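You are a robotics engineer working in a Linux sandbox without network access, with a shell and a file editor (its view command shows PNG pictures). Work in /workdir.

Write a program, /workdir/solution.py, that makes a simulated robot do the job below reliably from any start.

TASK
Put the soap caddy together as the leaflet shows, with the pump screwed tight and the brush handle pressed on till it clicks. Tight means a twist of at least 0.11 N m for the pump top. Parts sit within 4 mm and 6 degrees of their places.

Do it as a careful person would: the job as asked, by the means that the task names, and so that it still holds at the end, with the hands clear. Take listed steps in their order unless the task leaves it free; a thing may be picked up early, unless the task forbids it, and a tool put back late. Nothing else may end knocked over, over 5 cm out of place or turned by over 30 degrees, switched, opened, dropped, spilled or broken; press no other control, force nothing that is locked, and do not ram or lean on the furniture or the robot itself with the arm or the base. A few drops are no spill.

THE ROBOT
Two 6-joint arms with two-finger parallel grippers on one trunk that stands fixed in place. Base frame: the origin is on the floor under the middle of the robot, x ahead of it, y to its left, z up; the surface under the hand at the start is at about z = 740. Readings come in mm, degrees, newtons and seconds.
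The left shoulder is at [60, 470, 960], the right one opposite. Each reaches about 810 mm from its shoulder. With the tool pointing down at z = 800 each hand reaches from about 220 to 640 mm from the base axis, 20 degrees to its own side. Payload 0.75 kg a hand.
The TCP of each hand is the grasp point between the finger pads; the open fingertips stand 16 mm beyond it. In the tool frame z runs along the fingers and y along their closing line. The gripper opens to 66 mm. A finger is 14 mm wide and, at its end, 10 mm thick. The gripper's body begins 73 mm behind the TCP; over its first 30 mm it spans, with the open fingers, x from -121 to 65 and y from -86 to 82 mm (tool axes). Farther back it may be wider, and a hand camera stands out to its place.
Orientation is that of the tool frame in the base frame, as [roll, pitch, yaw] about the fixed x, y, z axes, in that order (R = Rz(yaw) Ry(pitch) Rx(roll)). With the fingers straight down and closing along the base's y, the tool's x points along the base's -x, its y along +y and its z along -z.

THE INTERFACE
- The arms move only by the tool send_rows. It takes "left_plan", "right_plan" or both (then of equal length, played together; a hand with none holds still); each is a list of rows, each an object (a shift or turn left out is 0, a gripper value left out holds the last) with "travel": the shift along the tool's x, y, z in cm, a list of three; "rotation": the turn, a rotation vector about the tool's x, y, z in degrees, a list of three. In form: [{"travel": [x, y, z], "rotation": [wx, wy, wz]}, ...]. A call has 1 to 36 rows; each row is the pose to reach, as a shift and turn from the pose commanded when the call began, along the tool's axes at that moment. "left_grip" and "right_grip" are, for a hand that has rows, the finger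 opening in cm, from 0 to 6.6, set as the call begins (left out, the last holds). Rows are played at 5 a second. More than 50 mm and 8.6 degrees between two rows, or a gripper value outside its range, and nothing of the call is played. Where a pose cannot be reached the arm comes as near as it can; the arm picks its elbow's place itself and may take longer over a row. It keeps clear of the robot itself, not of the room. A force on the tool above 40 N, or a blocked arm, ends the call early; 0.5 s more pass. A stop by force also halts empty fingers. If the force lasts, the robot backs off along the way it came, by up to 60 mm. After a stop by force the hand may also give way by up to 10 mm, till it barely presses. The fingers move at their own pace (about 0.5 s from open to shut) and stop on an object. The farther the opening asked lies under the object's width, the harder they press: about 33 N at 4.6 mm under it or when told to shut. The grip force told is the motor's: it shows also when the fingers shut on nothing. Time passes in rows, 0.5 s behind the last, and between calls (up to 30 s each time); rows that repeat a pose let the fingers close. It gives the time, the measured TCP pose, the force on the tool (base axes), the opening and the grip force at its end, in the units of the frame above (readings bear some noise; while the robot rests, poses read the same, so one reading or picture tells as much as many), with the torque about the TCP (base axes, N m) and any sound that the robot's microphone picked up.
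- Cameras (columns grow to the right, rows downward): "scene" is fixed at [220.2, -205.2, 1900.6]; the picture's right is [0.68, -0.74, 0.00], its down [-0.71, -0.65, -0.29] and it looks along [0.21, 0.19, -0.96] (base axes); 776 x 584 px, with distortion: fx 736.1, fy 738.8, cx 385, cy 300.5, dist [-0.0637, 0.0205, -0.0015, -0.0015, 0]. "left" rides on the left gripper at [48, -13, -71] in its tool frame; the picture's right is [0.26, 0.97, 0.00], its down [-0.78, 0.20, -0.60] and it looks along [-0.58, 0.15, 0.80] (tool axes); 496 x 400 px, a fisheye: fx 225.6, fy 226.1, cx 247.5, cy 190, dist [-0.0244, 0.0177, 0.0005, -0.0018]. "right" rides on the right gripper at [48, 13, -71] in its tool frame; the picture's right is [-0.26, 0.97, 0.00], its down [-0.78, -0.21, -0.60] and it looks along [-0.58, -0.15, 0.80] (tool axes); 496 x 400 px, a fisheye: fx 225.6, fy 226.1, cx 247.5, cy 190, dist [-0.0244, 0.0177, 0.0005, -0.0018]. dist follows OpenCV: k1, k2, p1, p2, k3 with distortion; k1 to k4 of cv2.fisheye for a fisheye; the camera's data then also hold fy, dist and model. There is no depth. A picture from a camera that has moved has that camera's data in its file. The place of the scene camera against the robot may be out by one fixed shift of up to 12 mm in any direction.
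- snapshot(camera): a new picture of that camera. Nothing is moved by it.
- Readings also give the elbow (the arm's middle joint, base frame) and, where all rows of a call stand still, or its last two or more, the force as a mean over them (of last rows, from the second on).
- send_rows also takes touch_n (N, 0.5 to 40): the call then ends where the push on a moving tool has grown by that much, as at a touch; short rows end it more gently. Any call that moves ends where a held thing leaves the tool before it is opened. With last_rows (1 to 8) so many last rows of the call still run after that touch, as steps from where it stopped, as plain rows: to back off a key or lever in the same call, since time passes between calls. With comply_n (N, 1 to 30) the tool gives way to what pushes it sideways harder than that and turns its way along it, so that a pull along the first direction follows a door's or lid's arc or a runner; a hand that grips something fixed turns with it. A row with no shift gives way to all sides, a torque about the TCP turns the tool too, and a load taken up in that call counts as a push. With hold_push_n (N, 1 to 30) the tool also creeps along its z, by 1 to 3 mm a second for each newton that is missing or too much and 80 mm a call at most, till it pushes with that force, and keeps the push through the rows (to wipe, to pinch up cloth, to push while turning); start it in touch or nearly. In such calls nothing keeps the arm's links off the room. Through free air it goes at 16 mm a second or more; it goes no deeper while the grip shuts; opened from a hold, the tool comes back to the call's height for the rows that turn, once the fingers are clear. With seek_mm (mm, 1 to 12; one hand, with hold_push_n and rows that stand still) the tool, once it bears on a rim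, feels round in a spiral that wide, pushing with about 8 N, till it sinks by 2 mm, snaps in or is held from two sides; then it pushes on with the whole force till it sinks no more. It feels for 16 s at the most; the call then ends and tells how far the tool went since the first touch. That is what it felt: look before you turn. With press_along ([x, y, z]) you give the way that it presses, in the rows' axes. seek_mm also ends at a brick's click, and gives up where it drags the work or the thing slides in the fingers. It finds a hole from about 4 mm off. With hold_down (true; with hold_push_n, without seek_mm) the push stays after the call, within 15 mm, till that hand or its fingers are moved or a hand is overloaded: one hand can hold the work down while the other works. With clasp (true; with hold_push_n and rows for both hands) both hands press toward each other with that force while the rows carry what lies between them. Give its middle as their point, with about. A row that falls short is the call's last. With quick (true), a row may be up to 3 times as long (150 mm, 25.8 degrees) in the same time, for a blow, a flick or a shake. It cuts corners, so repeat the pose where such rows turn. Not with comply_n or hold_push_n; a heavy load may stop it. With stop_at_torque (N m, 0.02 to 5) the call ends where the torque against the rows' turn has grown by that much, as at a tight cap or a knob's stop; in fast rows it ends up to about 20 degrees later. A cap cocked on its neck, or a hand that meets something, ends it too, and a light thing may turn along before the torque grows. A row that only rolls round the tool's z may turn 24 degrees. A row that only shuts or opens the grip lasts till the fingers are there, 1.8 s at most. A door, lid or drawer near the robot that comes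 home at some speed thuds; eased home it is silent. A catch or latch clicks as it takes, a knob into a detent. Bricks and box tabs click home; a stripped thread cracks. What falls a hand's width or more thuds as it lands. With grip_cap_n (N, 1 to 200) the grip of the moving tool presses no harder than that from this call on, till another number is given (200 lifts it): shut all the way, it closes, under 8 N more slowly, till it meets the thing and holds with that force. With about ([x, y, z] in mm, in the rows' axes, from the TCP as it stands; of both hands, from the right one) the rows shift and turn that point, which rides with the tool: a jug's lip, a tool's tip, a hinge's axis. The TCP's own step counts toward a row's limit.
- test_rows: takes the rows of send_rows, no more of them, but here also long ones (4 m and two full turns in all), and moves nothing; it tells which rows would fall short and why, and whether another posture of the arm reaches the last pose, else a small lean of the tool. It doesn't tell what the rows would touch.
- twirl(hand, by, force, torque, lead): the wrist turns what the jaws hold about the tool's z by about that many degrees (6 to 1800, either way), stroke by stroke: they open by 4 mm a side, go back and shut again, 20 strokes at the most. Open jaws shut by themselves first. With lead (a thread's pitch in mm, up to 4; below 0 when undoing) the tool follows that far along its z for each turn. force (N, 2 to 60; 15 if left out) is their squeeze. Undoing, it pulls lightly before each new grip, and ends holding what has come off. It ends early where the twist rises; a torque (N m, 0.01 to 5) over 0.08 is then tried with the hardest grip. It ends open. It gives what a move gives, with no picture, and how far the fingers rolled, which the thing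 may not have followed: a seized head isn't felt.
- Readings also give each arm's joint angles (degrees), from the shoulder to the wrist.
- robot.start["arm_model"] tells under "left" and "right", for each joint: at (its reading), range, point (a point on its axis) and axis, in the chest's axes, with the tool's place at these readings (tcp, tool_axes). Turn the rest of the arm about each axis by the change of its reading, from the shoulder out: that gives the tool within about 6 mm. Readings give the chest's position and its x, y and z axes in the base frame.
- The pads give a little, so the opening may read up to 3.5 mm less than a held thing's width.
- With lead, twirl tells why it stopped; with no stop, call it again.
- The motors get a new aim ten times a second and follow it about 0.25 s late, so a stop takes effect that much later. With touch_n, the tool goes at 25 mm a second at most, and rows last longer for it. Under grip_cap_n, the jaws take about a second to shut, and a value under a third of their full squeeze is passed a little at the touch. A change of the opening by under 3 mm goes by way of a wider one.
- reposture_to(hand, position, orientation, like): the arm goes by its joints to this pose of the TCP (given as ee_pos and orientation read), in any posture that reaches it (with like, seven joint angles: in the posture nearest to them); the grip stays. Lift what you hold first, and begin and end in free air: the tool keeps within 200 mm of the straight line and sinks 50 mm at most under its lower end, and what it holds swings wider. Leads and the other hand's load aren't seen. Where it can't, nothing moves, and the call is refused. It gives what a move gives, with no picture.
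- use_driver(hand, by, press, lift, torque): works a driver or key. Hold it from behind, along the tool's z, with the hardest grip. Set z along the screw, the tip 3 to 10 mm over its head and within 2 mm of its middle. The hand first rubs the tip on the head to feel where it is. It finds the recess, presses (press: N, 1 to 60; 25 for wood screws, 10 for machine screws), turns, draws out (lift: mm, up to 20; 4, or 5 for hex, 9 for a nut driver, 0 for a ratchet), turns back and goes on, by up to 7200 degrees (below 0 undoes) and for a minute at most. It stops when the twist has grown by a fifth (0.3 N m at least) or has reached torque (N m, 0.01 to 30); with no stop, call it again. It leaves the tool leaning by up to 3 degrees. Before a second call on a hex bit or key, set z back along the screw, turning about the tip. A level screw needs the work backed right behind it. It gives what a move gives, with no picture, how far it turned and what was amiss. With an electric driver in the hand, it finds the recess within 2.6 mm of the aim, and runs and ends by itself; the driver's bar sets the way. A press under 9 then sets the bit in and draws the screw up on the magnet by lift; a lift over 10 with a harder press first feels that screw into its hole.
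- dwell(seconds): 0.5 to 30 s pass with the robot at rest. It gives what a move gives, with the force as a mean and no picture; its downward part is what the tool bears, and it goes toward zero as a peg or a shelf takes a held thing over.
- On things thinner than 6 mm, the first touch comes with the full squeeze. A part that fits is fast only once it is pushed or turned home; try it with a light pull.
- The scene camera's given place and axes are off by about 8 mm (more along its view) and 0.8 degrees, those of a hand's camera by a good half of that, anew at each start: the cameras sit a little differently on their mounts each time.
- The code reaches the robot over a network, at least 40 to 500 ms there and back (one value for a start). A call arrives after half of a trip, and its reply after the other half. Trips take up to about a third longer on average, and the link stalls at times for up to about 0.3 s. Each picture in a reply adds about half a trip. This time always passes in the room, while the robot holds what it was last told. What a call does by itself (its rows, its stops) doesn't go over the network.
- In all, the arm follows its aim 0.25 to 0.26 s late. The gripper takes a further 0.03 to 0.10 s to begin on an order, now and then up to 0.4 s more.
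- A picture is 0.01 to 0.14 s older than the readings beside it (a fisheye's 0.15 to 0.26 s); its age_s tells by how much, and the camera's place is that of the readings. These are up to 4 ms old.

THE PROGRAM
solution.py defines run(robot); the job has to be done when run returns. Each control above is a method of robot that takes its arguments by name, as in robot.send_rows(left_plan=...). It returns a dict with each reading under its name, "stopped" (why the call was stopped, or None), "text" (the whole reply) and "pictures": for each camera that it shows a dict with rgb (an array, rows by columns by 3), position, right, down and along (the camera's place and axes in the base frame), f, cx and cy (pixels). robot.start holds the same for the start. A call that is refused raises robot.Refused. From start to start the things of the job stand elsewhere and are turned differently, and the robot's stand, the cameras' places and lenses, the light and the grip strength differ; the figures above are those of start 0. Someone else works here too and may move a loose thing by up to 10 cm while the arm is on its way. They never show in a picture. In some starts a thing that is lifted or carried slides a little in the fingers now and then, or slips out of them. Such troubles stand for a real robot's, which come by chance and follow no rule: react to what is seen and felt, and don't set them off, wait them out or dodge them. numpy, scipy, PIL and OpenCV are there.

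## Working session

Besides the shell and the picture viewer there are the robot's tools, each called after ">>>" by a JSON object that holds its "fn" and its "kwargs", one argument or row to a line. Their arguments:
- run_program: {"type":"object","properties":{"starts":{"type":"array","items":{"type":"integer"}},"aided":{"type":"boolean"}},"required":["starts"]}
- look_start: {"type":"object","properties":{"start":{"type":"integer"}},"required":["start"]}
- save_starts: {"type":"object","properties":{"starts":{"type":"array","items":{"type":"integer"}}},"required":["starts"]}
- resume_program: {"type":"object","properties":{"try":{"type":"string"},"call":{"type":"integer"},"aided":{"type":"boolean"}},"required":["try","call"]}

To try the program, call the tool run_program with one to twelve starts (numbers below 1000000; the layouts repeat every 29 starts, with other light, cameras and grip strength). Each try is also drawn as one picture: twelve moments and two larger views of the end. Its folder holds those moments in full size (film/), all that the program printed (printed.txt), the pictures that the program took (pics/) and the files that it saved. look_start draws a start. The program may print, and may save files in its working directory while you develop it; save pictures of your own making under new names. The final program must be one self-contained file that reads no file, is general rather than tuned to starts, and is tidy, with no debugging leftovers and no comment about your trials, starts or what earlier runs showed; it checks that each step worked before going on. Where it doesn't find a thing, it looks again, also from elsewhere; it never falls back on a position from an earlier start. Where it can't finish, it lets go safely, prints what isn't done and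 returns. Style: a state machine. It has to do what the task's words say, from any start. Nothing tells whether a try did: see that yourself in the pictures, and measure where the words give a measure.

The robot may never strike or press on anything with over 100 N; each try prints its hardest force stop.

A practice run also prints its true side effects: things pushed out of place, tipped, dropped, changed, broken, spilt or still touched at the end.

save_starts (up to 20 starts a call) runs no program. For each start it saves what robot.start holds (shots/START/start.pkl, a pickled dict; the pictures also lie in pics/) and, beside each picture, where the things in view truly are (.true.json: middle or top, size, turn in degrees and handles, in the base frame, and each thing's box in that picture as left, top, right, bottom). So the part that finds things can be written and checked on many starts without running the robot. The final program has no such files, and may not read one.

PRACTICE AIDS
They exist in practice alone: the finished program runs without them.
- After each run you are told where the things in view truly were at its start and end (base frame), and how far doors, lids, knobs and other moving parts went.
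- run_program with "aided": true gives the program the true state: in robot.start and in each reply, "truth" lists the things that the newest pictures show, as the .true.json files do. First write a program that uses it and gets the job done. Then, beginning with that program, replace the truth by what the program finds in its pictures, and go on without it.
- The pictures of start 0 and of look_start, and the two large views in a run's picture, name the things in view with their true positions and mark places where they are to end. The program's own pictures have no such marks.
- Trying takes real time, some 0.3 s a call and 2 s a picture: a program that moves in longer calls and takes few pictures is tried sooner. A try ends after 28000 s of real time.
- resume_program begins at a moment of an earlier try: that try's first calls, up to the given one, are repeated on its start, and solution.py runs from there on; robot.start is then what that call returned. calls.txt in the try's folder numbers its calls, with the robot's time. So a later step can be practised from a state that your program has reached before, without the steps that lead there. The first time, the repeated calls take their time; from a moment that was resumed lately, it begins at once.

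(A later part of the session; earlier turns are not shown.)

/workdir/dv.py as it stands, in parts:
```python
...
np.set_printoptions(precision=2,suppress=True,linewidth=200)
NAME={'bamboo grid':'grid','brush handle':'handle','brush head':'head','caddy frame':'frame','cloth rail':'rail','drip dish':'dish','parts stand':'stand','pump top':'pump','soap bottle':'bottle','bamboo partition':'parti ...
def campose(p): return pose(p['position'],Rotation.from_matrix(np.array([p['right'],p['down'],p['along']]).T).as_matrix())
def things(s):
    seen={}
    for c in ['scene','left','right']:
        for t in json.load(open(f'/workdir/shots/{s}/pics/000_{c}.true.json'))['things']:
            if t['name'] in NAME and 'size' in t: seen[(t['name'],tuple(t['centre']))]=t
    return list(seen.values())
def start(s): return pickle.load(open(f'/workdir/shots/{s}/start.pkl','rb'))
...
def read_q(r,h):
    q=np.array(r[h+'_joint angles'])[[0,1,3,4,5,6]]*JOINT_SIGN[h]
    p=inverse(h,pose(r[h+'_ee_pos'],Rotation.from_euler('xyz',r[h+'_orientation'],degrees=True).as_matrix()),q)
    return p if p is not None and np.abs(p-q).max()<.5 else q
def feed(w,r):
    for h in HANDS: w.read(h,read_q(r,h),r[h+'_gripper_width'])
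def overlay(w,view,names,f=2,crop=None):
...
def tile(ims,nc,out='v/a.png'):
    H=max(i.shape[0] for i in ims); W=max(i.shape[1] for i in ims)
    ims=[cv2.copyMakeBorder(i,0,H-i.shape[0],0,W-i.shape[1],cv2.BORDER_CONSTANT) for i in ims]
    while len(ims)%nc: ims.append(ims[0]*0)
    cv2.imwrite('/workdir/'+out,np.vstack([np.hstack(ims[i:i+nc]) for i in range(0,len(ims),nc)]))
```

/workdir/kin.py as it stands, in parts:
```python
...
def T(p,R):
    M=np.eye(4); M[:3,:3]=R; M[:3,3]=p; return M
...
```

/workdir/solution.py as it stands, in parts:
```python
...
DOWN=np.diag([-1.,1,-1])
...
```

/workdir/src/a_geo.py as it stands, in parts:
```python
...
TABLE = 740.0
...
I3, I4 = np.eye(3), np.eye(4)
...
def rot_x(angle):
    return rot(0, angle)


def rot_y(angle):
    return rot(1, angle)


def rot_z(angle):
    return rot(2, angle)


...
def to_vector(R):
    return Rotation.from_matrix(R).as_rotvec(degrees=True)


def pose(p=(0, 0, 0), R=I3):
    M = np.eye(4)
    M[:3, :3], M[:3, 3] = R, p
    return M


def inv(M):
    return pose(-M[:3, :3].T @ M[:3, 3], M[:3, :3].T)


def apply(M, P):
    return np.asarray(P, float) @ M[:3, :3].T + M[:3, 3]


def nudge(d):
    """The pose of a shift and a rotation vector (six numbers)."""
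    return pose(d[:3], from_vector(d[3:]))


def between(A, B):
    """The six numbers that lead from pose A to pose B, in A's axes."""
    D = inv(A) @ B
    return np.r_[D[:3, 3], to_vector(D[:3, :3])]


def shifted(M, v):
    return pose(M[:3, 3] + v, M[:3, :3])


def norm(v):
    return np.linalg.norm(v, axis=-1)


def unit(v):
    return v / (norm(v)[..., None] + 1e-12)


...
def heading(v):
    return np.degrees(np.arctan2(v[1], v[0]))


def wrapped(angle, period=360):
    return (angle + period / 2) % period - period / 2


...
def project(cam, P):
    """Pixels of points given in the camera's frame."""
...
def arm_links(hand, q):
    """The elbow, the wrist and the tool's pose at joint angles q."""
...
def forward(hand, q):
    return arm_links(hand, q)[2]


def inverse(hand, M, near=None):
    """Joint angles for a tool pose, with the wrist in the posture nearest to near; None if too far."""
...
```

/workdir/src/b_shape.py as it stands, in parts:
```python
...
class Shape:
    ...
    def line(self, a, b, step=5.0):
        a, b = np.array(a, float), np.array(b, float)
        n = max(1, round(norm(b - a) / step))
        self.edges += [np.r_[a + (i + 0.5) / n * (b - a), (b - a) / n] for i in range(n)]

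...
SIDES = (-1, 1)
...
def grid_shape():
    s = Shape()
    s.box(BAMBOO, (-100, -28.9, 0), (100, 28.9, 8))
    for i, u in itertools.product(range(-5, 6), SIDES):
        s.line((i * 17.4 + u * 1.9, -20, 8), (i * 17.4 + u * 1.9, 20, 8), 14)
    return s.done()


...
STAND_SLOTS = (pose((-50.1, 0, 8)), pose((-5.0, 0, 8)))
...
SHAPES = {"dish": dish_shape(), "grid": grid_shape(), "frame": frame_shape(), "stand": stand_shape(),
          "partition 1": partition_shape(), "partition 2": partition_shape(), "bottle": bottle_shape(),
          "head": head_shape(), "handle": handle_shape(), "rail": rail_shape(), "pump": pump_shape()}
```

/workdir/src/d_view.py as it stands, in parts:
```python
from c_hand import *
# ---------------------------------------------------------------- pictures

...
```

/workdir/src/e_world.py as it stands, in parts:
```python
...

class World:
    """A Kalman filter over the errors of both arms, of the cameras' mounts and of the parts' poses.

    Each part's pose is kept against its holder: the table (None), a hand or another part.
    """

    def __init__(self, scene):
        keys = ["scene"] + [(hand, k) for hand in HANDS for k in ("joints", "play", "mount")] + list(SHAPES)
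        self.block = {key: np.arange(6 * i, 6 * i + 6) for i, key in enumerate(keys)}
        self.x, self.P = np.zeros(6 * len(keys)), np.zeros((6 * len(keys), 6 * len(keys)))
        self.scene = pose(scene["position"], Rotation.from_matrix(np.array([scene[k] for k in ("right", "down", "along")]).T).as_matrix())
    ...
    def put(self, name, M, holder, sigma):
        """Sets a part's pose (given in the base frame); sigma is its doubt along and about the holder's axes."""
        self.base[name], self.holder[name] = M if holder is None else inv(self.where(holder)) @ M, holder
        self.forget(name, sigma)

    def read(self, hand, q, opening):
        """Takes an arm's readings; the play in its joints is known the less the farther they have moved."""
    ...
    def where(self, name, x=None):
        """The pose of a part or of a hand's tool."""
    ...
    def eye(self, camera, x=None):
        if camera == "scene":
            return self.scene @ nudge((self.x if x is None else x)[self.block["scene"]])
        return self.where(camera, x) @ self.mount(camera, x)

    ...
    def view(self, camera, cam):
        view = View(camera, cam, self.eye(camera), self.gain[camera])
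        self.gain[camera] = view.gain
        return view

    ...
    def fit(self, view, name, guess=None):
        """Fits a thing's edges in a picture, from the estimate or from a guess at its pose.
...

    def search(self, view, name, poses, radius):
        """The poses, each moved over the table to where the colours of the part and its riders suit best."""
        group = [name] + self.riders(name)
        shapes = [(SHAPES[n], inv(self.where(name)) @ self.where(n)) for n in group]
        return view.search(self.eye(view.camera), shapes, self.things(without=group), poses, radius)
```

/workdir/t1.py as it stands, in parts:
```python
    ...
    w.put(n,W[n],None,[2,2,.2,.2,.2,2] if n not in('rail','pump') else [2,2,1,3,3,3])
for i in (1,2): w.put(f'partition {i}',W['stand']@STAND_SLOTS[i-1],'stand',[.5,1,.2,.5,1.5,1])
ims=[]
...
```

View /workdir/v/a.png

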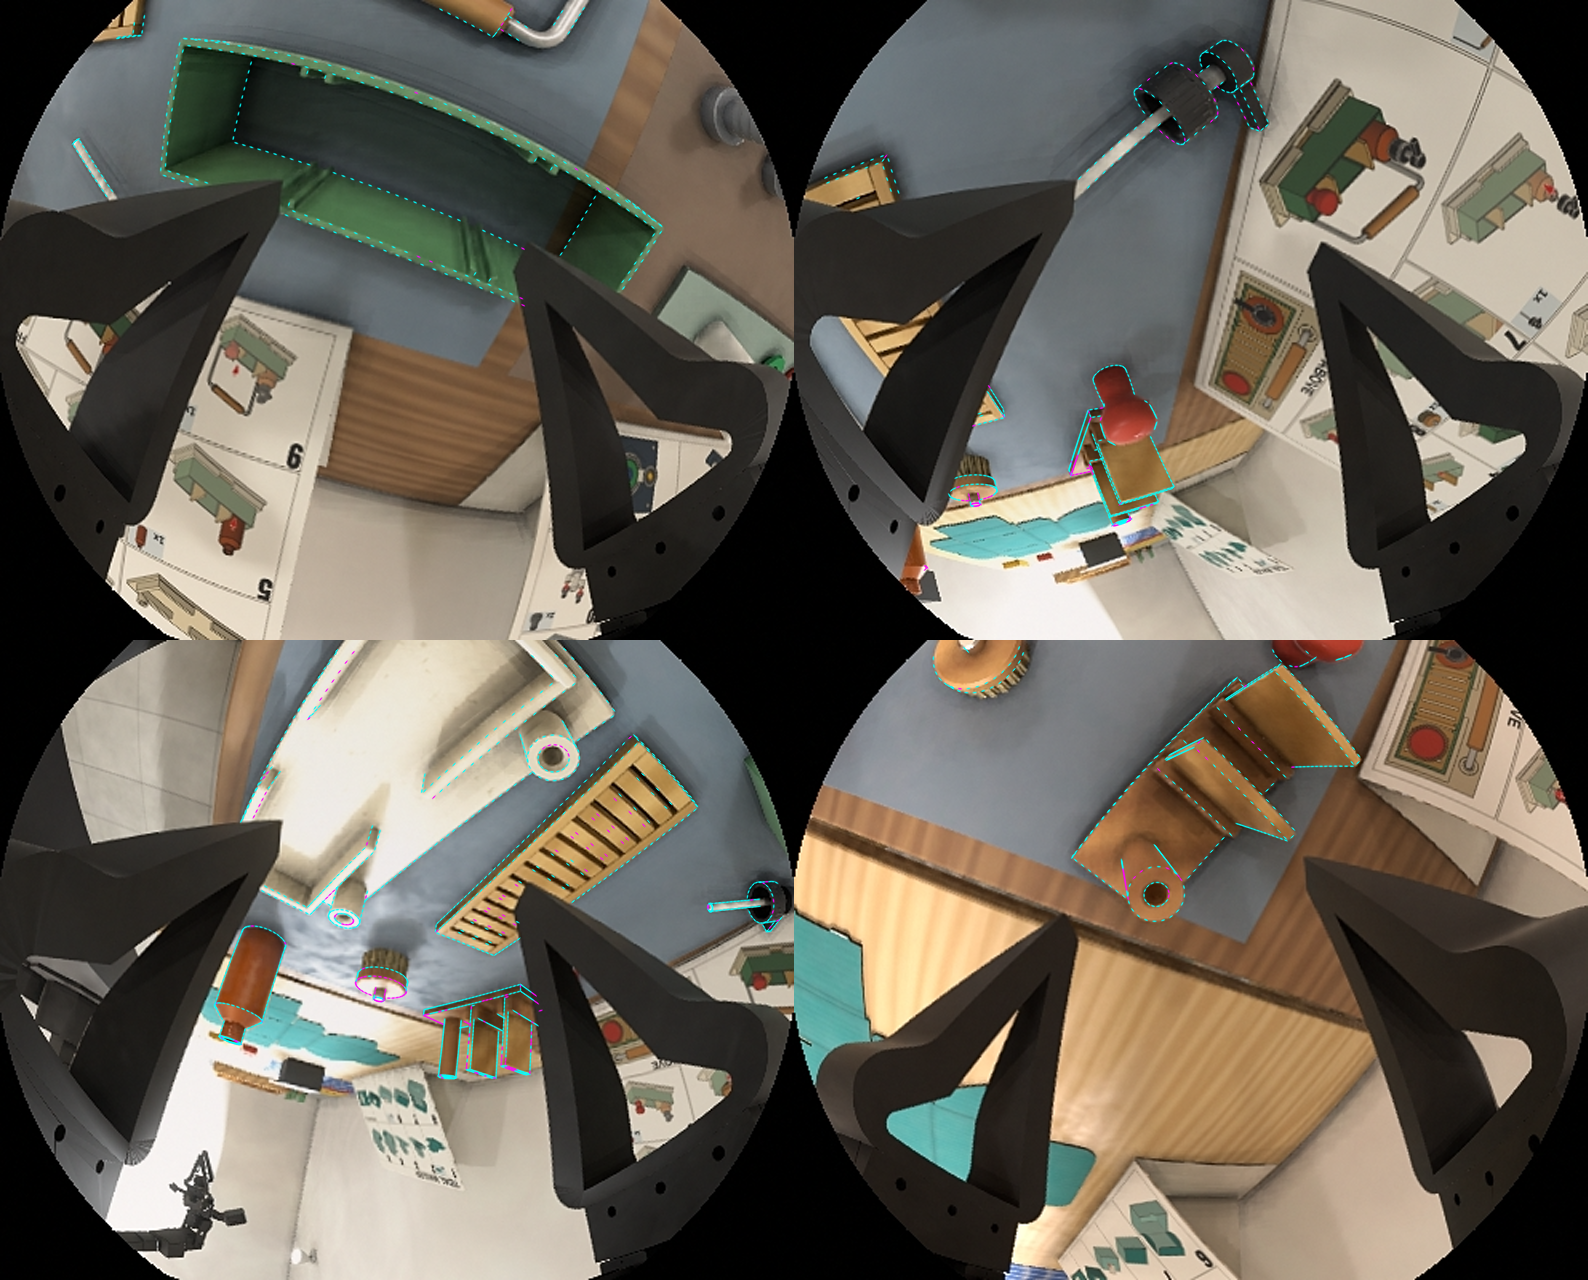

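```bash
cd /workdir; python - <<'E'
import re
s=open('src/b_shape.py').read()
s=s.replace('''    for i, u in itertools.product(range(-5, 6), SIDES):
        s.line((i * 17.4 + u * 1.9, -20, 8), (i * 17.4 + u * 1.9, 20, 8), 14)
''','')
open('src/b_shape.py','w').write(s)
s=open('src/e_world.py').read()
s=s.replace('''

class World:''','''

# How each part lies on the table: its poses at yaw 0, the yaws worth trying, and the doubt in its height and lean.
FLAT = (0.2, 0.2)
RESTS = {"dish": ([I4], 360, FLAT), "frame": ([I4], 180, FLAT), "grid": ([I4], 180, FLAT), "stand": ([I4], 360, FLAT),
         "bottle": ([I4], 1, FLAT), "handle": ([I4], 1, FLAT), "head": ([I4], 1, FLAT),
         "rail": ([pose((0, 0, 4.0), rot_x(-87.9))], 360, (0.7, 0.7)),
         "pump": ([pose((0, 0, 26.0), rot_y(98) @ rot_z(a)) for a in (-13, 193)], 360, (5.0, 12.0))}


def resting(name, rest, xy, yaw):
    """The pose of a part that lies on the table in this way with its middle over xy."""
    M = pose((0, 0, TABLE), rot_z(yaw)) @ rest
    return shifted(M, [*(xy - apply(M, SHAPES[name].middle)[:2]), 0])


class World:''',1)
s+='''    def find(self, view, name, spots, radius):
        """Searches for a part that lies on the table near one of the spots, and keeps it if it is found."""
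        rests, period, (height, lean) = RESTS[name]
        before = self.x, self.P, dict(self.base), dict(self.holder)
        sigma = [25, 25, height, lean, lean, 10]
        self.x, self.P = self.x.copy(), self.P.copy()
        self.put(name, I4, None, sigma)
        rough = [self.search(view, name, [resting(name, r, xy, a) for a in range(0, period, 10)], radius, 3.0)[0]
                 for xy in spots for r in rests]
        rough = [M for score, M in sorted(rough, key=lambda f: -f[0])[:4] if score > 0.15]
        trials = []
        for M, flip in itertools.product(rough, (0, 180) if name in ("dish", "stand") else (0,)):
            middle = apply(M, SHAPES[name].middle)
            turned = [pose(middle, rot_z(flip + a)) @ shifted(M, -middle) for a in ((-9, -6, -3, 0, 3, 6, 9) if period > 1 else (0,))]
            score, M = self.search(view, name, turned, 14)[0]
            if score > 0.2 and not any(norm(between(M, t[2])) < 5 for t in trials):
                self.put(name, M, None, sigma)
                share, length, x, P = self.fit(view, name, M)
                trials.append((score + share * (length > 40), share, M, x, P))
        self.trials = sorted([t[:2] for t in trials])[::-1]  # DEV
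        best = max(trials, key=lambda t: t[0], default=None)
        if best is None or best[0] < 1.0 or best[1] < 0.5:
            self.x, self.P, self.base, self.holder = before
            return False
        self.base[name], self.x, self.P = best[2:]
        return True

'''
s=s.replace('def search(self, view, name, poses, radius):','def search(self, view, name, poses, radius, cell=2.0):').replace('poses, radius)\n\n    def find','poses, radius, cell)\n\n    def find')
s=s.replace('''        self.put(name, I4, None, sigma)
''','''        self.put(name, I4, None, sigma)
        if name == "stand" and name not in before[2]:
            for i, slot in enumerate(STAND_SLOTS):
                self.put(f"partition {i + 1}", slot, name, [0.5, 1, 0.2, 0.5, 1.5, 1])
''')
open('src/e_world.py','w').write(s)
E
cat > t2.py <<'E'
from dv import *
SPOTS=[np.array([x,y]) for x in(330,510,690) for y in(-340,-170,0,170,340)]
ims=[]
for s in map(int,sys.argv[1:]):
    d=start(s); w=World(d['pictures']['scene']); feed(w,d); t=time.time(); v=w.view('scene',d['pictures']['scene']); out=''
    tr={NAME[t['name']]:t for t in things(s)}
    pp=[t['centre'] for t in things(s) if 'partition' in t['name']]
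    err={}
    for n in RESTS:
        ok=w.find(v,n,SPOTS,95)
        if ok and n in tr: err[n]=apply(w.where(n),SHAPES[n].middle)[:2]-tr[n]['centre'][:2]
        if ok and n=='stand': err[n]=np.mean([apply(w.where(f'partition {i}'),[0,0,0]) for i in(1,2)],0)[:2]-np.mean(pp,0)[:2]
        tl=w.trials
        out+=f" {n[:4]}"+('' if ok else '!')+(f" {tl[0][0]-tl[0][1]:.2f}/{tl[0][1]:.2f}" if tl else '')
        if ok and n in('dish','rail','pump'):
            y=heading(w.where(n)[:3,0]); e=wrapped(y-tr[n]['yaw']) 
            if abs(e)>4 and n!='pump': out+=f'[YAW {e:.0f}]'
    m=np.median(list(err.values()),0)
    print(s,f'{time.time()-t:.0f}s',out,{n:int(norm(e-m)) for n,e in err.items() if norm(e-m)>7},flush=True)
    uv=project(v.cam,apply(inv(w.eye('scene')),[[250,-400,740],[250,420,740],[720,-400,800],[720,420,800]])); c=np.r_[np.maximum(uv.min(0),0),uv.max(0)]
    ims.append(overlay(w,v,list(w.base),1,c))
tile(ims,4,f'v/s{sys.argv[1]}.png')
E
export OMP_NUM_THREADS=1 OPENBLAS_NUM_THREADS=1; python t2.py $(seq 0 11) > /tmp/o1 & python t2.py $(seq 12 23) > /tmp/o2; wait; cat /tmp/o1 /tmp/o2
```

```text
0 20s  dish 0.91/0.92 fram 0.54/0.89 grid 0.95/1.00 stan 0.83/0.88 bott 0.80/0.86 hand! -0.08/1.00 head 0.74/0.94 rail! 0.39/0.49 pump 0.42/0.83 {'dish': 7}
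1 22s  dish 0.74/0.94 fram 0.69/0.80 grid 0.77/0.86 stan 0.66/0.61 bott! 0.65/0.32 hand! -0.63/1.00 head! 0.26/0.54 rail! 0.38/0.56 pump 0.56/0.89 {'dish': 10, 'stand': 112}
2 20s  dish 0.62/0.92 fram 0.82/0.94 grid 0.81/1.00 stan 0.83/0.88 bott 0.70/0.78 hand! -0.09/1.00 head 0.76/0.98 rail 0.64/0.99 pump 0.56/0.85 {'dish': 7}
3 17s  dish 0.82/0.92 fram! grid 0.58/0.80 stan 0.76/0.88 bott 0.81/0.89 hand! -0.07/0.99 head 0.78/0.95 rail 0.50/0.67[YAW -179] pump 0.60/0.94 {'rail': 31}
4 22s  dish 0.89/0.95 fram 0.37/0.76 grid 0.67/0.97 stan 0.85/0.84 bott 0.74/0.70 hand! -0.39/0.89 head 0.75/0.88 rail 0.53/0.68[YAW -180] pump! 0.39/0.44 {'rail': 29}
5 17s  dish 0.58/0.93 fram 0.56/0.89 grid 0.86/0.85 stan 0.63/0.86 bott 0.66/0.76 hand! -0.19/1.00 head 0.51/0.79 rail 0.38/0.63[YAW -175] pump 0.60/0.76 {'rail': 465}
6 15s  dish 0.49/0.80 fram 0.80/0.95 grid 0.92/0.89 stan 0.84/0.87 bott 0.74/0.77 hand! -0.04/0.95 head 0.42/0.82 rail 0.79/0.98 pump 0.53/0.89 {}
7 15s  dish 0.69/0.83 fram 0.70/0.92 grid 0.87/1.00 stan 0.80/0.93 bott 0.77/0.78 hand! 0.92/0.00 head 0.78/0.97 rail! 0.39/0.58 pump 0.53/0.82 {}
8 16s  dish 0.92/0.96 fram! 0.29/0.67 grid 0.95/0.95 stan 0.65/0.71 bott 0.79/0.77 hand! 0.91/0.00 head 0.71/0.76 rail 0.83/0.95 pump 0.63/0.80 {'dish': 9, 'stand': 235}
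9 19s  dish 0.89/0.96 fram 0.72/0.87 grid 0.67/0.66 stan 0.71/0.85 bott! 0.32/0.40 hand! 0.52/0.00 head! 0.33/0.55 rail! 0.39/0.58 pump 0.50/0.65 {'dish': 9, 'grid': 432, 'pump': 15}
10 23s  dish 0.46/0.83 fram 0.82/0.86 grid 0.76/0.95 stan 0.73/0.75 bott! 0.36/0.35 hand! -0.03/0.93 head 0.74/0.81 rail 0.79/0.98 pump 0.45/0.70 {'stand': 198}
11 21s  dish 0.87/0.96 fram 0.39/0.95 grid 0.75/0.92 stan 0.90/0.84 bott 0.74/0.79 hand! 0.89/0.00 head 0.75/0.83 rail! 0.38/0.53 pump 0.42/0.83 {}
12 21s  dish! 0.38/0.40 fram 0.81/0.81 grid 0.52/0.96 stan 0.81/0.84 bott 0.58/0.78 hand! -0.17/1.00 head 0.54/0.85 rail 0.82/0.97 pump 0.55/0.90 {}
13 19s  dish! 0.44/0.53 fram 0.83/0.91 grid 0.61/0.99 stan 0.82/0.87 bott 0.75/0.76 hand! -0.17/1.00 head 0.39/0.79 rail 0.79/0.92 pump 0.55/0.84 {}
14 21s  dish 0.64/0.92 fram 0.75/0.89 grid 0.90/0.96 stan 0.77/0.79 bott 0.78/0.76 hand! -0.11/1.00 head 0.76/0.92 rail 0.70/0.97 pump 0.55/0.82 {'dish': 10}
15 19s  dish 0.41/0.83 fram 0.82/0.98 grid 0.41/0.69 stan 0.70/0.85 bott 0.49/0.65 hand! -0.09/1.00 head! 0.30/0.65 rail 0.60/0.94 pump 0.50/0.89 {'dish': 11, 'grid': 331}
16 19s  dish 0.77/0.91 fram 0.55/0.84 grid 0.53/0.70 stan 0.67/0.84 bott 0.72/0.73 hand! 0.90/0.00 head 0.78/0.90 rail! 0.38/0.46 pump 0.66/0.85 {'grid': 58}
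17 18s  dish 0.72/0.90 fram 0.59/0.92 grid 0.60/0.87 stan 0.90/0.91 bott 0.79/0.87 hand! -0.50/1.00 head 0.75/0.91 rail! 0.34/0.51 pump 0.45/0.87 {'dish': 17}
18 16s  dish 0.89/0.95 fram 0.65/0.97 grid 0.87/0.90 stan 0.72/0.89 bott 0.74/0.76 hand! -0.13/1.00 head 0.75/0.92 rail 0.44/0.60[YAW -179] pump 0.68/0.89 {'dish': 15, 'rail': 18}
19 14s  dish 0.86/0.93 fram 0.39/0.95 grid 0.55/0.52 stan 0.54/0.85 bott 0.68/0.77 hand! -0.18/0.99 head 0.58/0.86 rail! 0.32/0.49 pump 0.55/0.73 {'grid': 38}
20 15s  dish 0.72/0.97 fram 0.83/0.93 grid 0.91/0.93 stan 0.82/0.85 bott 0.69/0.77 hand! 0.92/0.00 head 0.60/0.86 rail 0.57/0.99 pump 0.60/0.85 {}
21 19s  dish 0.67/0.85 fram 0.76/0.83 grid 0.89/1.00 stan 0.82/0.92 bott 0.72/0.79 hand! -0.08/1.00 head 0.72/0.93 rail 0.60/0.97 pump 0.53/0.83 {}
22 21s  dish 0.90/0.91 fram! 0.20/0.11 grid 0.53/0.93 stan 0.54/0.76 bott 0.78/0.81 hand! -0.09/1.00 head 0.57/0.94 rail! 0.38/0.51 pump 0.45/0.76 {'stand': 207}
23 24s  dish 0.80/0.92 fram 0.49/0.98 grid 0.74/0.96 stan 0.67/0.73 bott 0.78/0.76 hand! 0.27/0.00 head 0.76/0.92 rail 0.44/0.56[YAW -179] pump 0.42/0.83 {'dish': 7, 'stand': 140, 'rail': 39}
```

```bash
cd /workdir; export OMP_NUM_THREADS=1 OPENBLAS_NUM_THREADS=1; python t2.py 1 8 10 22 >/dev/null; python - <<'E'
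import cv2
a=cv2.imread('/workdir/v/s1.png'); print(a.shape)
E
```

```text
(505, 2284, 3)
```

View /workdir/v/s1.png

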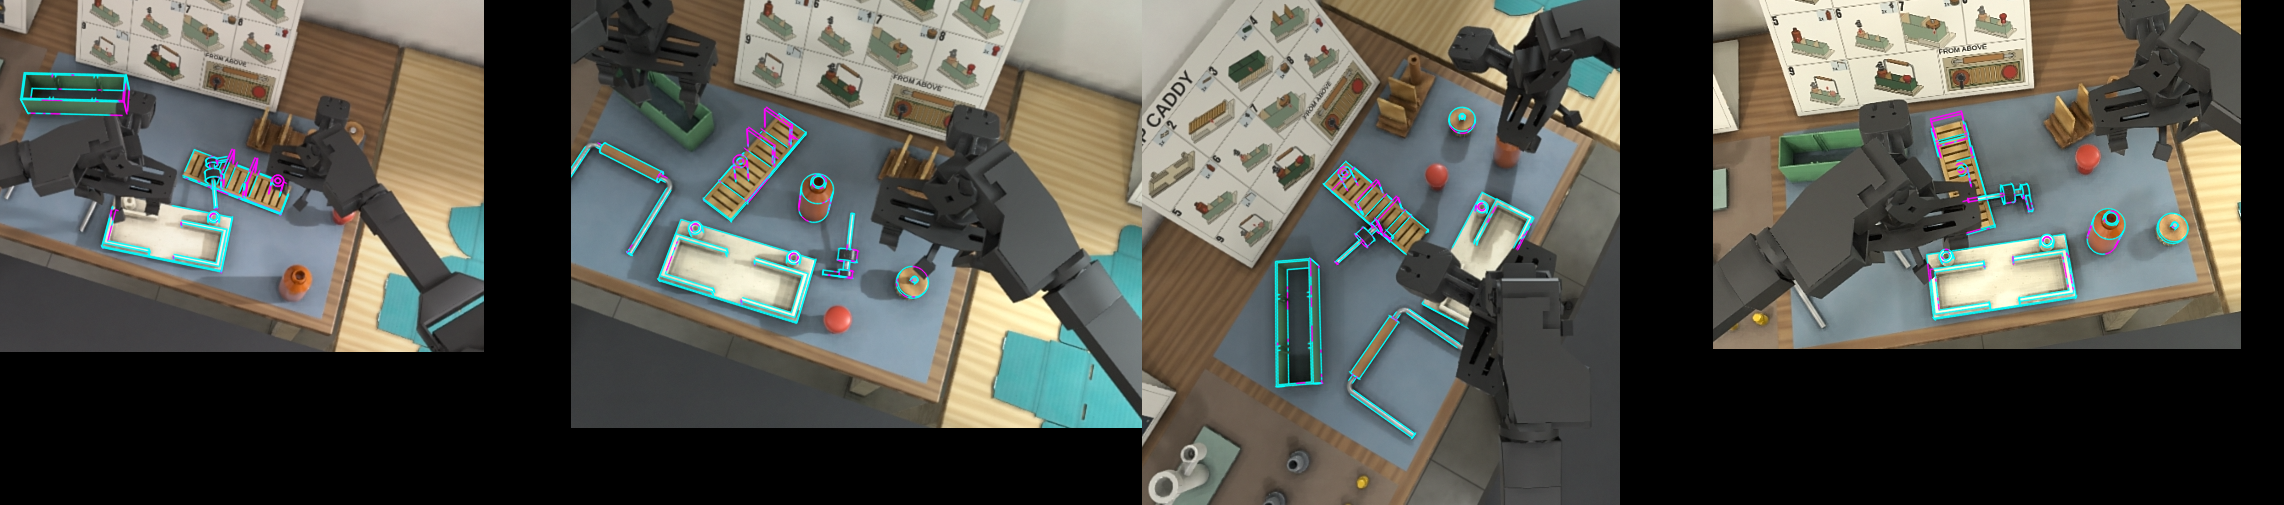

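```bash
cd /workdir; cat > t3.py <<'E'
from dv import *
rows=[]
for run in ('005_start0','006_start2'):
    D=pickle.load(open(f'runs/{run}/log.pkl','rb')); last={h:read_q(D['start'],h) for h in HANDS}; lc=dict(last)
    for m in D['mlog']:
        h=m['h']; q=read_q(m['r'],h); path=[lc[h]]+[inverse(h,M,q) for M in m['rows']]
        if any(p is None for p in path): continue
        path=np.array(path); qc=path[-1]
        # direction of the last 2 deg of travel
        s=np.zeros(6)
        for j in range(6):
            d=qc[j]-path[::-1,j]; k=np.flatnonzero(np.abs(d)>[.8,2.5,1.3,.8,.9,.8][j])
            if len(k) and np.all(np.diff(d[:k[0]+1])*np.sign(d[k[0]])>=-1e-6): s[j]=np.sign(d[k[0]])
        el,wr,M=arm_links(h,q); r=lambda p:np.hypot(*(p-SHOULDER[h])[:2])
        tool=(M[:3,2]@rot_z(q[0])[:,0])
        rows.append((run,h,q,q-qc,s,(el-SHOULDER[h])@rot_z(q[0])[:,0],r(wr),tool,np.abs(path[-1]-path[max(0,len(path)-4)])))
        last[h]=q; lc[h]=qc
for run in ('005_start0','006_start2'):
  for h in HANDS:
    R=[r for r in rows if r[0]==run and r[1]==h]
    if len(R)<5: continue
    for j in range(6):
        o=[]
        for sg in(1,-1):
            e=np.array([r[3][j] for r in R if r[4][j]==sg]); o.append(f'{sg:+d}: n={len(e)} {e.mean():.2f} sd {e.std():.2f}' if len(e) else '')
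        print(run,h,j,*o)
for j in(1,2):
  for r in sorted([r for r in rows if r[4][j] and r[0][2]=='5'],key=lambda r:(r[4][j],r[6]))[::2]: print(j,r[1][0],int(r[4][j]),f'{r[3][j]:.2f} el {r[5]:.0f} wr {r[6]:.0f} t {r[7]:.2f} v {r[8][j]:.1f}')
E
python t3.py
```

```text
005_start0 left 0 +1: n=11 -0.06 sd 0.26 -1: n=13 0.14 sd 0.22
005_start0 left 1 +1: n=23 -0.23 sd 0.36 -1: n=28 1.29 sd 0.42
005_start0 left 2 +1: n=34 -0.53 sd 0.59 -1: n=28 0.20 sd 0.63
005_start0 left 3 +1: n=20 -0.46 sd 0.39 -1: n=18 -0.12 sd 0.26
005_start0 left 4 +1: n=30 -0.09 sd 0.41 -1: n=31 0.29 sd 0.41
005_start0 left 5 +1: n=26 -0.13 sd 0.29 -1: n=24 0.33 sd 0.33
005_start0 right 0 +1: n=7 -0.04 sd 0.11 -1: n=7 0.12 sd 0.11
005_start0 right 1 +1: n=12 0.16 sd 0.36 -1: n=10 1.84 sd 0.47
005_start0 right 2 +1: n=16 -0.05 sd 0.55 -1: n=15 0.74 sd 0.58
005_start0 right 3 +1: n=12 -1.23 sd 0.17 -1: n=10 -0.90 sd 0.12
005_start0 right 4 +1: n=14 -0.36 sd 0.41 -1: n=19 0.03 sd 0.41
005_start0 right 5 +1: n=14 0.13 sd 0.22 -1: n=17 0.50 sd 0.27
006_start2 left 0 +1: n=1 0.05 sd 0.00 
006_start2 left 1 +1: n=2 -0.18 sd 0.11 
006_start2 left 2 +1: n=1 -0.78 sd 0.00 
006_start2 left 3  
006_start2 left 4  -1: n=2 0.21 sd 0.24
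006_start2 left 5 +1: n=1 -0.04 sd 0.00 
1 l -1 0.69 el -60 wr 233 t -0.01 v 8.3
1 l -1 1.08 el 25 wr 271 t 0.16 v 18.9
1 r -1 1.53 el 75 wr 327 t 0.09 v 11.8
1 l -1 1.08 el 88 wr 342 t 0.13 v 19.3
1 l -1 0.86 el 165 wr 433 t 0.26 v 1.3
1 l -1 1.28 el 181 wr 458 t -0.17 v 11.1
1 l -1 0.90 el 186 wr 461 t 0.28 v 2.2
1 l -1 1.11 el 190 wr 469 t 0.08 v 6.2
1 l -1 1.62 el 209 wr 491 t -0.19 v 7.2
1 r -1 1.52 el 219 wr 500 t -0.04 v 4.8
1 r -1 1.84 el 220 wr 504 t -0.04 v 4.9
1 r -1 1.68 el 231 wr 512 t -0.11 v 5.9
1 l -1 1.25 el 225 wr 514 t 0.06 v 4.6
1 r -1 2.22 el 246 wr 532 t 0.39 v 4.3
1 r -1 2.07 el 246 wr 532 t 0.39 v 8.2
1 l -1 1.73 el 255 wr 545 t 0.46 v 5.5
1 l -1 1.02 el 265 wr 562 t -0.15 v 3.2
1 l -1 1.69 el 270 wr 569 t -0.19 v 4.9
1 l -1 2.10 el 280 wr 580 t -0.16 v 3.1
1 l 1 0.33 el 106 wr 270 t 0.17 v 5.4
1 r 1 0.13 el 117 wr 362 t -0.07 v 2.9
1 l 1 -0.26 el 194 wr 431 t 0.28 v 2.7
1 l 1 -0.15 el 215 wr 467 t 0.11 v 2.5
1 l 1 -0.70 el 236 wr 488 t -0.16 v 2.4
1 l 1 -0.29 el 237 wr 501 t 0.35 v 2.7
1 r 1 0.02 el 225 wr 509 t -0.08 v 1.0
1 r 1 0.16 el 253 wr 529 t 0.42 v 2.1
1 r 1 0.21 el 240 wr 533 t 0.16 v 0.5
1 l 1 -0.82 el 263 wr 542 t 0.49 v 1.8
1 l 1 -0.79 el 268 wr 559 t -0.12 v 1.6
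1 l 1 -0.47 el 264 wr 563 t -0.16 v 11.7
1 r 1 0.20 el 267 wr 565 t -0.31 v 6.9
1 l 1 -0.63 el 279 wr 568 t 0.44 v 2.0
1 l 1 0.33 el 277 wr 576 t -0.01 v 9.3
1 l 1 0.18 el 286 wr 580 t -0.23 v 1.1
1 r 1 1.18 el 286 wr 586 t -0.03 v 1.2
1 l 1 -0.36 el 297 wr 595 t -0.00 v 3.5
2 l -1 0.64 el 24 wr 268 t 0.15 v 6.5
2 r -1 0.44 el 117 wr 362 t -0.07 v 1.8
2 l -1 0.63 el 180 wr 454 t -0.18 v 2.4
2 l -1 0.24 el 190 wr 468 t 0.08 v 5.1
2 l -1 1.35 el 200 wr 484 t -0.17 v 23.7
2 r -1 1.47 el 219 wr 500 t -0.04 v 4.2
2 r -1 0.76 el 225 wr 509 t -0.08 v 0.7
2 r -1 0.28 el 229 wr 512 t 0.26 v 1.7
2 r -1 0.84 el 246 wr 532 t 0.39 v 3.7
2 r -1 0.39 el 240 wr 533 t 0.16 v 1.3
2 r -1 0.84 el 244 wr 535 t 0.14 v 2.3
2 l -1 0.59 el 255 wr 545 t 0.46 v 4.6
2 l -1 0.05 el 261 wr 559 t -0.08 v 2.0
2 r -1 1.59 el 264 wr 562 t 0.31 v 5.6
2 l -1 0.62 el 264 wr 563 t -0.16 v 21.8
2 r -1 1.22 el 269 wr 566 t 0.28 v 5.2
2 l -1 -0.19 el 270 wr 569 t -0.19 v 8.7
2 l -1 -0.27 el 275 wr 573 t 0.41 v 5.7
2 l -1 0.43 el 277 wr 577 t -0.01 v 3.4
2 l -1 -1.15 el 281 wr 581 t -0.17 v 3.1
2 r -1 0.06 el 286 wr 586 t -0.03 v 2.3
2 l -1 0.25 el 297 wr 595 t -0.00 v 4.9
2 l 1 -0.44 el 106 wr 270 t 0.17 v 2.2
2 r 1 -0.33 el 81 wr 299 t 0.11 v 6.0
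2 l 1 -0.64 el 110 wr 340 t 0.15 v 1.8
2 r 1 0.08 el 147 wr 416 t -0.15 v 1.6
2 l 1 -0.46 el 194 wr 431 t 0.28 v 1.5
2 l 1 -0.43 el 185 wr 454 t -0.15 v 2.4
2 l 1 -0.32 el 201 wr 459 t 0.30 v 1.8
2 l 1 -0.67 el 215 wr 467 t 0.11 v 1.7
2 l 1 0.03 el 203 wr 477 t 0.16 v 2.6
2 l 1 -0.10 el 236 wr 488 t -0.16 v 1.5
2 r 1 0.42 el 231 wr 499 t -0.01 v 2.1
2 l 1 -0.75 el 237 wr 501 t 0.35 v 1.7
2 l 1 -1.17 el 224 wr 505 t 0.33 v 38.4
2 r 1 -0.88 el 229 wr 511 t 0.29 v 1.7
2 l 1 -0.43 el 225 wr 514 t 0.06 v 8.5
2 r 1 0.23 el 253 wr 529 t 0.42 v 1.8
2 r 1 0.15 el 246 wr 532 t 0.39 v 18.1
2 r 1 -0.19 el 244 wr 533 t 0.17 v 2.3
2 l 1 0.40 el 263 wr 542 t 0.49 v 1.5
2 l 1 -0.51 el 261 wr 557 t -0.07 v 2.0
2 r 1 0.54 el 270 wr 562 t 0.32 v 2.6
2 l 1 -1.04 el 277 wr 566 t -0.16 v 2.9
2 l 1 -0.07 el 276 wr 575 t 0.00 v 3.4
2 l 1 -1.92 el 280 wr 580 t -0.15 v 3.1
2 l 1 -2.01 el 285 wr 585 t 0.13 v 0.1
```

```bash
cd /workdir; cat > t4.py <<'E'
from dv import *
from scipy.optimize import least_squares
D=pickle.load(open('runs/005_start0/log.pkl','rb'))
for h in HANDS:
    R=[]; lc=read_q(D['start'],h)
    for m in D['mlog']:
        if m['h']!=h: continue
        q=read_q(m['r'],h); path=[lc]+[inverse(h,M,q) for M in m['rows']]
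        if any(p is None for p in path): continue
        path=np.array(path); qc=path[-1]; s=np.zeros(6); lc=qc
        for j in range(6):
            d=qc[j]-path[::-1,j]; k=np.flatnonzero(np.abs(d)>[.8,2.5,1.3,.8,.9,.8][j])
            if len(k) and np.all(np.diff(d[:k[0]+1])*np.sign(d[k[0]])>=-1e-6): s[j]=np.sign(d[k[0]])
        el,wr,M=arm_links(h,q); a=rot_z(q[0])[:,0]
        if norm(wr-SHOULDER[h])>590: continue
        t=M[:3,2]@a; e=(el-SHOULDER[h])@a/300; f=(wr-el)@a/300
        ax5=(rot_z(q[0])@rot_y(q[1]+q[2])@rot_z(q[3]))
        tq=np.array([0,(1.6*e+1.0*f+.25*t)/2.6,f+.25*t,np.cross(M[:3,2],-UP)@ax5[:,2],np.cross(M[:3,2],-UP)@ax5[:,1],0])
        R.append((q,m['rows'][-1],s,tq))
    def res(x,full=False):
        E=pose([400,0,900])@nudge(x[:6])@pose([-400,0,-900]); o=[]
        for q,M,s,tq in R:
            qc=inverse(h,E@M,q); o.append((q-qc-(x[6:12]*tq-s*(x[12:18]+x[18:24]*np.abs(tq))))*np.abs(s))
        return np.array(o) if full else np.r_[np.ravel(o),x[6:12]*.02,x[18:24]*.02]
    x=least_squares(res,np.zeros(24),loss='soft_l1',f_scale=.1).x; o=res(x,True)
    print(h,len(R),'E',x[:6],'\n sag',x[6:12],'w0',x[12:18],'w1',x[18:24],'\n rms',np.sqrt((o**2).sum(0)/(o!=0).sum(0)))
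E
python t4.py
```

```text
left 60 E [ 1.17 -1.63  7.52 -0.66 -0.47 -0.01] 
 sag [-0.    1.19  0.32  0.6  -0.02  0.  ] w0 [0.12 0.2  1.8  0.24 0.33 0.19] w1 [ 0.    0.79 -1.44 -0.38 -0.68  0.  ] 
 rms [0.21 0.31 0.49 0.2  0.36 0.27]
right 46 E [ 0.19 -3.18 -7.88 -1.02 -0.13  0.03] 
 sag [ 0.    0.92  0.04  0.12  0.82 -0.  ] w0 [ 0.1  -0.06 -0.24  0.09  0.17  0.2 ] w1 [-0.    1.14  0.62  0.23 -0.08  0.  ] 
 rms [0.13 0.23 0.5  0.17 0.28 0.22]
```

```bash
cd /workdir; cat > t4.py <<'E'
from dv import *
from scipy.optimize import least_squares
D=pickle.load(open('runs/005_start0/log.pkl','rb'))
def rp(r,h): return pose(r[h+'_ee_pos'],Rotation.from_euler('xyz',r[h+'_orientation'],degrees=True).as_matrix())
for h in HANDS:
    R=[]; lc=read_q(D['start'],h); prev=rp(D['start'],h); pm=prev
    for m in D['mlog']:
        if m['h']!=h: continue
        q=read_q(m['r'],h); path=[lc]+[inverse(h,M,q) for M in m['rows']]; Dl=inv(prev)@m['rows'][-1]; prev=m['rows'][-1]
        s=np.zeros(6)
        if not any(p is None for p in path):
          path=np.array(path); qc=path[-1]; lc=qc
          for j in range(6):
            d=qc[j]-path[::-1,j]; k=np.flatnonzero(np.abs(d)>[.8,2.5,1.3,.8,.9,.8][j])
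            if len(k) and np.all(np.diff(d[:k[0]+1])*np.sign(d[k[0]])>=-1e-6): s[j]=np.sign(d[k[0]])
        el,wr,M=arm_links(h,q); a=rot_z(q[0])[:,0]
        if norm(wr-SHOULDER[h])>590: s*=0
        t=M[:3,2]@a; e=(el-SHOULDER[h])@a/300; f=(wr-el)@a/300
        ax5=(rot_z(q[0])@rot_y(q[1]+q[2])@rot_z(q[3]))
        tq=np.array([0,(1.6*e+1.0*f+.25*t)/2.6,f+.25*t,np.cross(M[:3,2],-UP)@ax5[:,2],np.cross(M[:3,2],-UP)@ax5[:,1],0])
        R.append((q,Dl,pm,s,tq)); pm=rp(m['r'],h)
    for hyp in(1,2,3):
      def res(x,full=False):
        C=rp(D['start'],h)@nudge(x[:6]); o=[]
        for q,Dl,pm,s,tq in R:
            A=pm[:3,:3]
            if hyp==1: C=C@Dl
            if hyp==2: C=pose(C[:3,3]+A@Dl[:3,3],A@Dl[:3,:3]@A.T@C[:3,:3])
            if hyp==3: C=pose(C[:3,3]+A@Dl[:3,3],C[:3,:3]@Dl[:3,:3])
            qc=inverse(h,C,q)
            o.append((q-qc-(x[6:12]*tq-s*(x[12:18]+x[18:24]*np.abs(tq))))*np.abs(s) if qc is not None else np.zeros(6))
        return np.array(o) if full else np.r_[np.ravel(o),x[6:12]*.02,x[18:24]*.02]
      x=least_squares(res,np.zeros(24),loss='soft_l1',f_scale=.1).x; o=res(x,True)
      print(h,hyp,len(R),'E',x[:6],'\n sag',x[6:12],'w0',x[12:18],'w1',x[18:24],'\n rms',np.sqrt((o**2).sum(0)/(o!=0).sum(0)))
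E
python t4.py
```

```text
left 1 70 E [-0.03  0.01 -5.46  0.66 -0.48  0.02] 
 sag [-0.    1.19  0.32  0.6  -0.02  0.  ] w0 [0.12 0.2  1.8  0.24 0.33 0.19] w1 [-0.    0.79 -1.44 -0.38 -0.68  0.  ] 
 rms [0.21 0.31 0.49 0.2  0.36 0.27]
left 2 70 E [-18.8    2.21  10.57  -0.5   -1.06  -2.19] 
 sag [ 0.   -1.46  1.15 -2.87  0.18  0.  ] w0 [-1.27  1.86  4.72  0.26  0.22  0.2 ] w1 [-0.   -1.4  -4.74 -0.95 -0.18  0.  ] 
 rms [2.47 1.73 2.1  1.17 0.93 1.64]
left 3 70 E [-18.69   6.19  11.29  -0.25   0.96  -2.44] 
 sag [-0.   -0.94  0.27  1.56  1.9  -0.  ] w0 [-1.72  0.15  2.11  0.3   0.09  0.1 ] w1 [-0.    0.91 -1.96 -0.9   0.11  0.  ] 
 rms [2.97 1.55 2.08 0.57 0.73 0.79]
right 1 47 E [-0.09 -0.3  -4.75  1.02 -0.13 -0.01] 
 sag [-0.    0.92  0.04  0.12  0.82 -0.  ] w0 [ 0.1  -0.06 -0.24  0.09  0.17  0.2 ] w1 [-0.    1.14  0.62  0.23 -0.08  0.  ] 
 rms [0.13 0.23 0.5  0.17 0.28 0.22]
right 2 47 E [ 5.92 -7.19  5.94  2.16  0.12  0.54] 
 sag [-0.    2.19 -2.76  0.14 -0.23 -0.  ] w0 [ 0.2  -0.01 -2.25 -0.45 -0.01  0.12] w1 [0.   1.14 2.51 1.55 0.45 0.  ] 
 rms [0.39 0.37 0.54 0.67 0.53 0.47]
right 3 47 E [-2.97 -1.52  2.25  0.96  0.19  0.05] 
 sag [-0.    0.79 -0.76  0.43  2.88  0.  ] w0 [ 0.05 -0.32 -4.16 -0.03  0.03  0.18] w1 [0.   1.55 4.53 0.44 0.54 0.  ] 
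 rms [0.15 0.55 1.22 0.32 0.38 0.45]
```

```bash
cd /workdir; cat > src/f_arm.py <<'E'
from e_world import *
# ---------------------------------------------------------------- moving an arm


def joints_read(reading, hand):
    """An arm's joint angles; the tool's pose tells them more finely than their own reading."""
    q = np.array(reading[f"{hand}_joint angles"])[[0, 1, 3, 4, 5, 6]] * JOINT_SIGN[hand]
    R = Rotation.from_euler("xyz", reading[f"{hand}_orientation"], degrees=True).as_matrix()
    fine = inverse(hand, pose(reading[f"{hand}_ee_pos"], R), q)
    return fine if fine is not None and np.abs(fine - q).max() < 0.3 else q


def dead_band(hand, q):
    """The middle and the half width of the range in which each joint rests off its command."""
    elbow, wrist, M = arm_links(hand, q)
    out = rot_z(q[0])[:, 0]
    upper, fore, tool = (elbow - SHOULDER[hand]) @ out / 300, (wrist - elbow) @ out / 300, M[:3, 2] @ out
    load = abs(0.6 * upper + 0.4 * fore + 0.1 * tool)
    return np.array([0, load, 0, 0, 0, 0]), np.array([0.17, 0.1 + 0.9 * load, 0.4, 0.17, 0.2, 0.2])


def eased(points, hand, pace):
    """Rows along a path of joint angles: at most pace mm a row, starting and ending gently."""
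    poses = [forward(hand, q) for q in points]
    steps = [between(a, b) for a, b in zip(poses, poses[1:])]
    length = np.r_[0, np.cumsum([max(norm(d[:3]), 5 * norm(d[3:]), 4 * np.abs(b - a).max(), 1e-6)
                                 for d, a, b in zip(steps, points, points[1:])])]
    marks = [0.0]
    while marks[-1] < length[-1] - 0.01:
        left = length[-1] - marks[-1]
        marks.append(marks[-1] + min(pace, 6 + marks[-1], 0.5 + 0.45 * left, left))
    return [np.array([np.interp(m, length, c) for c in np.transpose(points)]) for m in marks[1:] or marks]


class Arm:
    """Sends an arm along joint paths, leading each joint by its friction so that it arrives where it should."""

    def __init__(self, rig, hand):
        self.rig, self.hand = rig, hand
        self.command = self.q - dead_band(hand, self.q)[0]

    @property
    def q(self):
        return self.rig.world.q[self.hand]

    def play(self, path, grip=None, **options):
        """Plays rows of joint angles (as they are to read). Gives why it was stopped, or None."""
        for first in range(0, len(path), 36):
            start, back = self.q, inv(forward(self.hand, self.command))
            at, way, rows = start.copy(), np.zeros(6), []
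            for q in path[first:first + 36]:
                middle, half = dead_band(self.hand, q)
                going = np.abs(q - at) > 0.03
                way[going], at[going] = np.sign(q - at)[going], q[going]
                self.command = np.where(way == 0, self.command, q - middle + way * half)
                D = back @ forward(self.hand, self.command)
                rows.append({"travel": (D[:3, 3] / 10).tolist(), "rotation": to_vector(D[:3, :3]).tolist()})
            if grip is not None:
                options[f"{self.hand}_grip"] = float(grip) / 10
            stopped = self.rig.take(self.rig.robot.send_rows(**{f"{self.hand}_plan": rows}, **options))
            if stopped:
                return stopped
        middle, half = dead_band(self.hand, self.q)
        slid = (way != 0) & (np.abs(self.q - start) > 0.15)
        self.command = self.q - middle + np.where(slid, way * half, np.clip(self.command - self.q + middle, -half, half))
        return None

E
cat > devlib.py <<'E'
import pickle as _pickle, time as _time
np.set_printoptions(precision=2,suppress=True,linewidth=200)
class Recorder:
    def __init__(s,robot):
        s._r=robot; s.start=robot.start; s.Refused=robot.Refused; s.log=[]; s.tag=None
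    def __getattr__(s,name):
        f=getattr(s._r,name)
        def g(**k):
            try: r=f(**k)
            except s.Refused as e:
                s.log.append(dict(name=name,k=k,r=None,err=str(e),tag=s.tag)); raise
            s.log.append(dict(name=name,k=k,r=r,tag=s.tag)); return r
        return g
    def save(s): _pickle.dump(dict(start=s.start,log=s.log),open('log.pkl','wb'))
E
cat > exp4.py <<'E'
class Rig:
    def __init__(s,robot):
        s.robot=robot; s.world=World(robot.start['pictures']['scene']); s.take(robot.start); s.arm={h:Arm(s,h) for h in HANDS}
    def take(s,r):
        s.r=r
        for h in HANDS: s.world.read(h,joints_read(r,h),r[h+'_gripper_width'])
        return r['stopped']
    def jm(s,h,M,pace=28,grip=None,tag='',**k):
        a=s.arm[h]; q1=inverse(h,M,a.q) if M.ndim==2 else M; q0=a.q
        s.robot.tag=(tag,h,q0,q1,a.command.copy())
        st=a.play(eased([q0+(q1-q0)*f for f in np.linspace(0,1,20)],h,pace),grip,**k)
        if st: print('STOP',st)
        return st
    def snap(s,c,tag=''): s.robot.tag=(tag,); s.robot.snapshot(camera=c)
def run(robot):
    robot=Recorder(robot)
    try: go(robot)
    finally: robot.save()
def go(robot):
    g=Rig(robot); rng=np.random.default_rng(0); sg={'left':1,'right':-1}
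    park={h:pose((300,sg[h]*470,980),DOWN) for h in HANDS}
    for h in HANDS: g.jm(h,park[h])
    g.snap('scene')
    for h in HANDS:
        for k in range(10):
            while True:
                M=pose((rng.uniform(300,520),sg[h]*rng.uniform(-80,300),rng.uniform(900,960)),rot_z(rng.uniform(-70,70))@rot_y(rng.uniform(-25,15))@rot_x(rng.uniform(-20,20))@DOWN)
                q=inverse(h,M,g.arm[h].q)
                if q is not None and q[2]>38: break
            g.jm(h,M,tag='long'); g.snap(h,'long')
            for i,sz in enumerate((0,15,3,1)):
                M=shifted(M,unit(rng.normal(size=3))*sz)
                g.jm(h,M,tag=f'small{sz}')
                if k<3 and sz in(15,3): g.snap(h,'small')
        g.jm(h,park[h])
    # each hand seen by the other
    g.jm('right',pose((400,-60,890),DOWN)); g.snap('right','obs')
    obs=pose((400,130,900),rot_x(-45)@rot_z(-90)@DOWN)
    g.jm('left',shifted(obs,[0,100,60])); g.jm('left',obs)
    for a in range(-150,151,30):
        q=g.arm['right'].q.copy(); q[5]=a; g.jm('right',q); g.snap('left','turn')
        if a%90==0: g.snap('right','turn')
    g.snap('scene')
E
cat > mk.sh <<'E'
#!/bin/bash
# usage: mk.sh extra files...   builds solution.py from src
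cd /workdir; cat src/[a-z]_*.py | grep -v '^from [a-z]_[a-z]* import \*' > solution.py; for f in "$@"; do cat $f >> solution.py; done; python -m py_compile solution.py
E
chmod +x mk.sh; ./mk.sh devlib.py exp4.py; python - <<'E'
from dv import *
print(inverse('left',pose((400,130,900),rot_x(-45)@rot_z(-90)@DOWN)),(rot_x(-45)@rot_z(-90)@DOWN))
E
```

```text
[-30.31  19.33 108.06 -60.52  44.53 102.  ] [[-0.    1.    0.  ]
 [ 0.71  0.   -0.71]
 [-0.71 -0.   -0.71]]
```

```bash
cd /workdir; sed -i 's/obs=pose((400,130,900),rot_x(-45)/obs=pose((400,90,900),rot_x(-62)/' exp4.py; ./mk.sh devlib.py exp4.py
```

```text
(no output)
```

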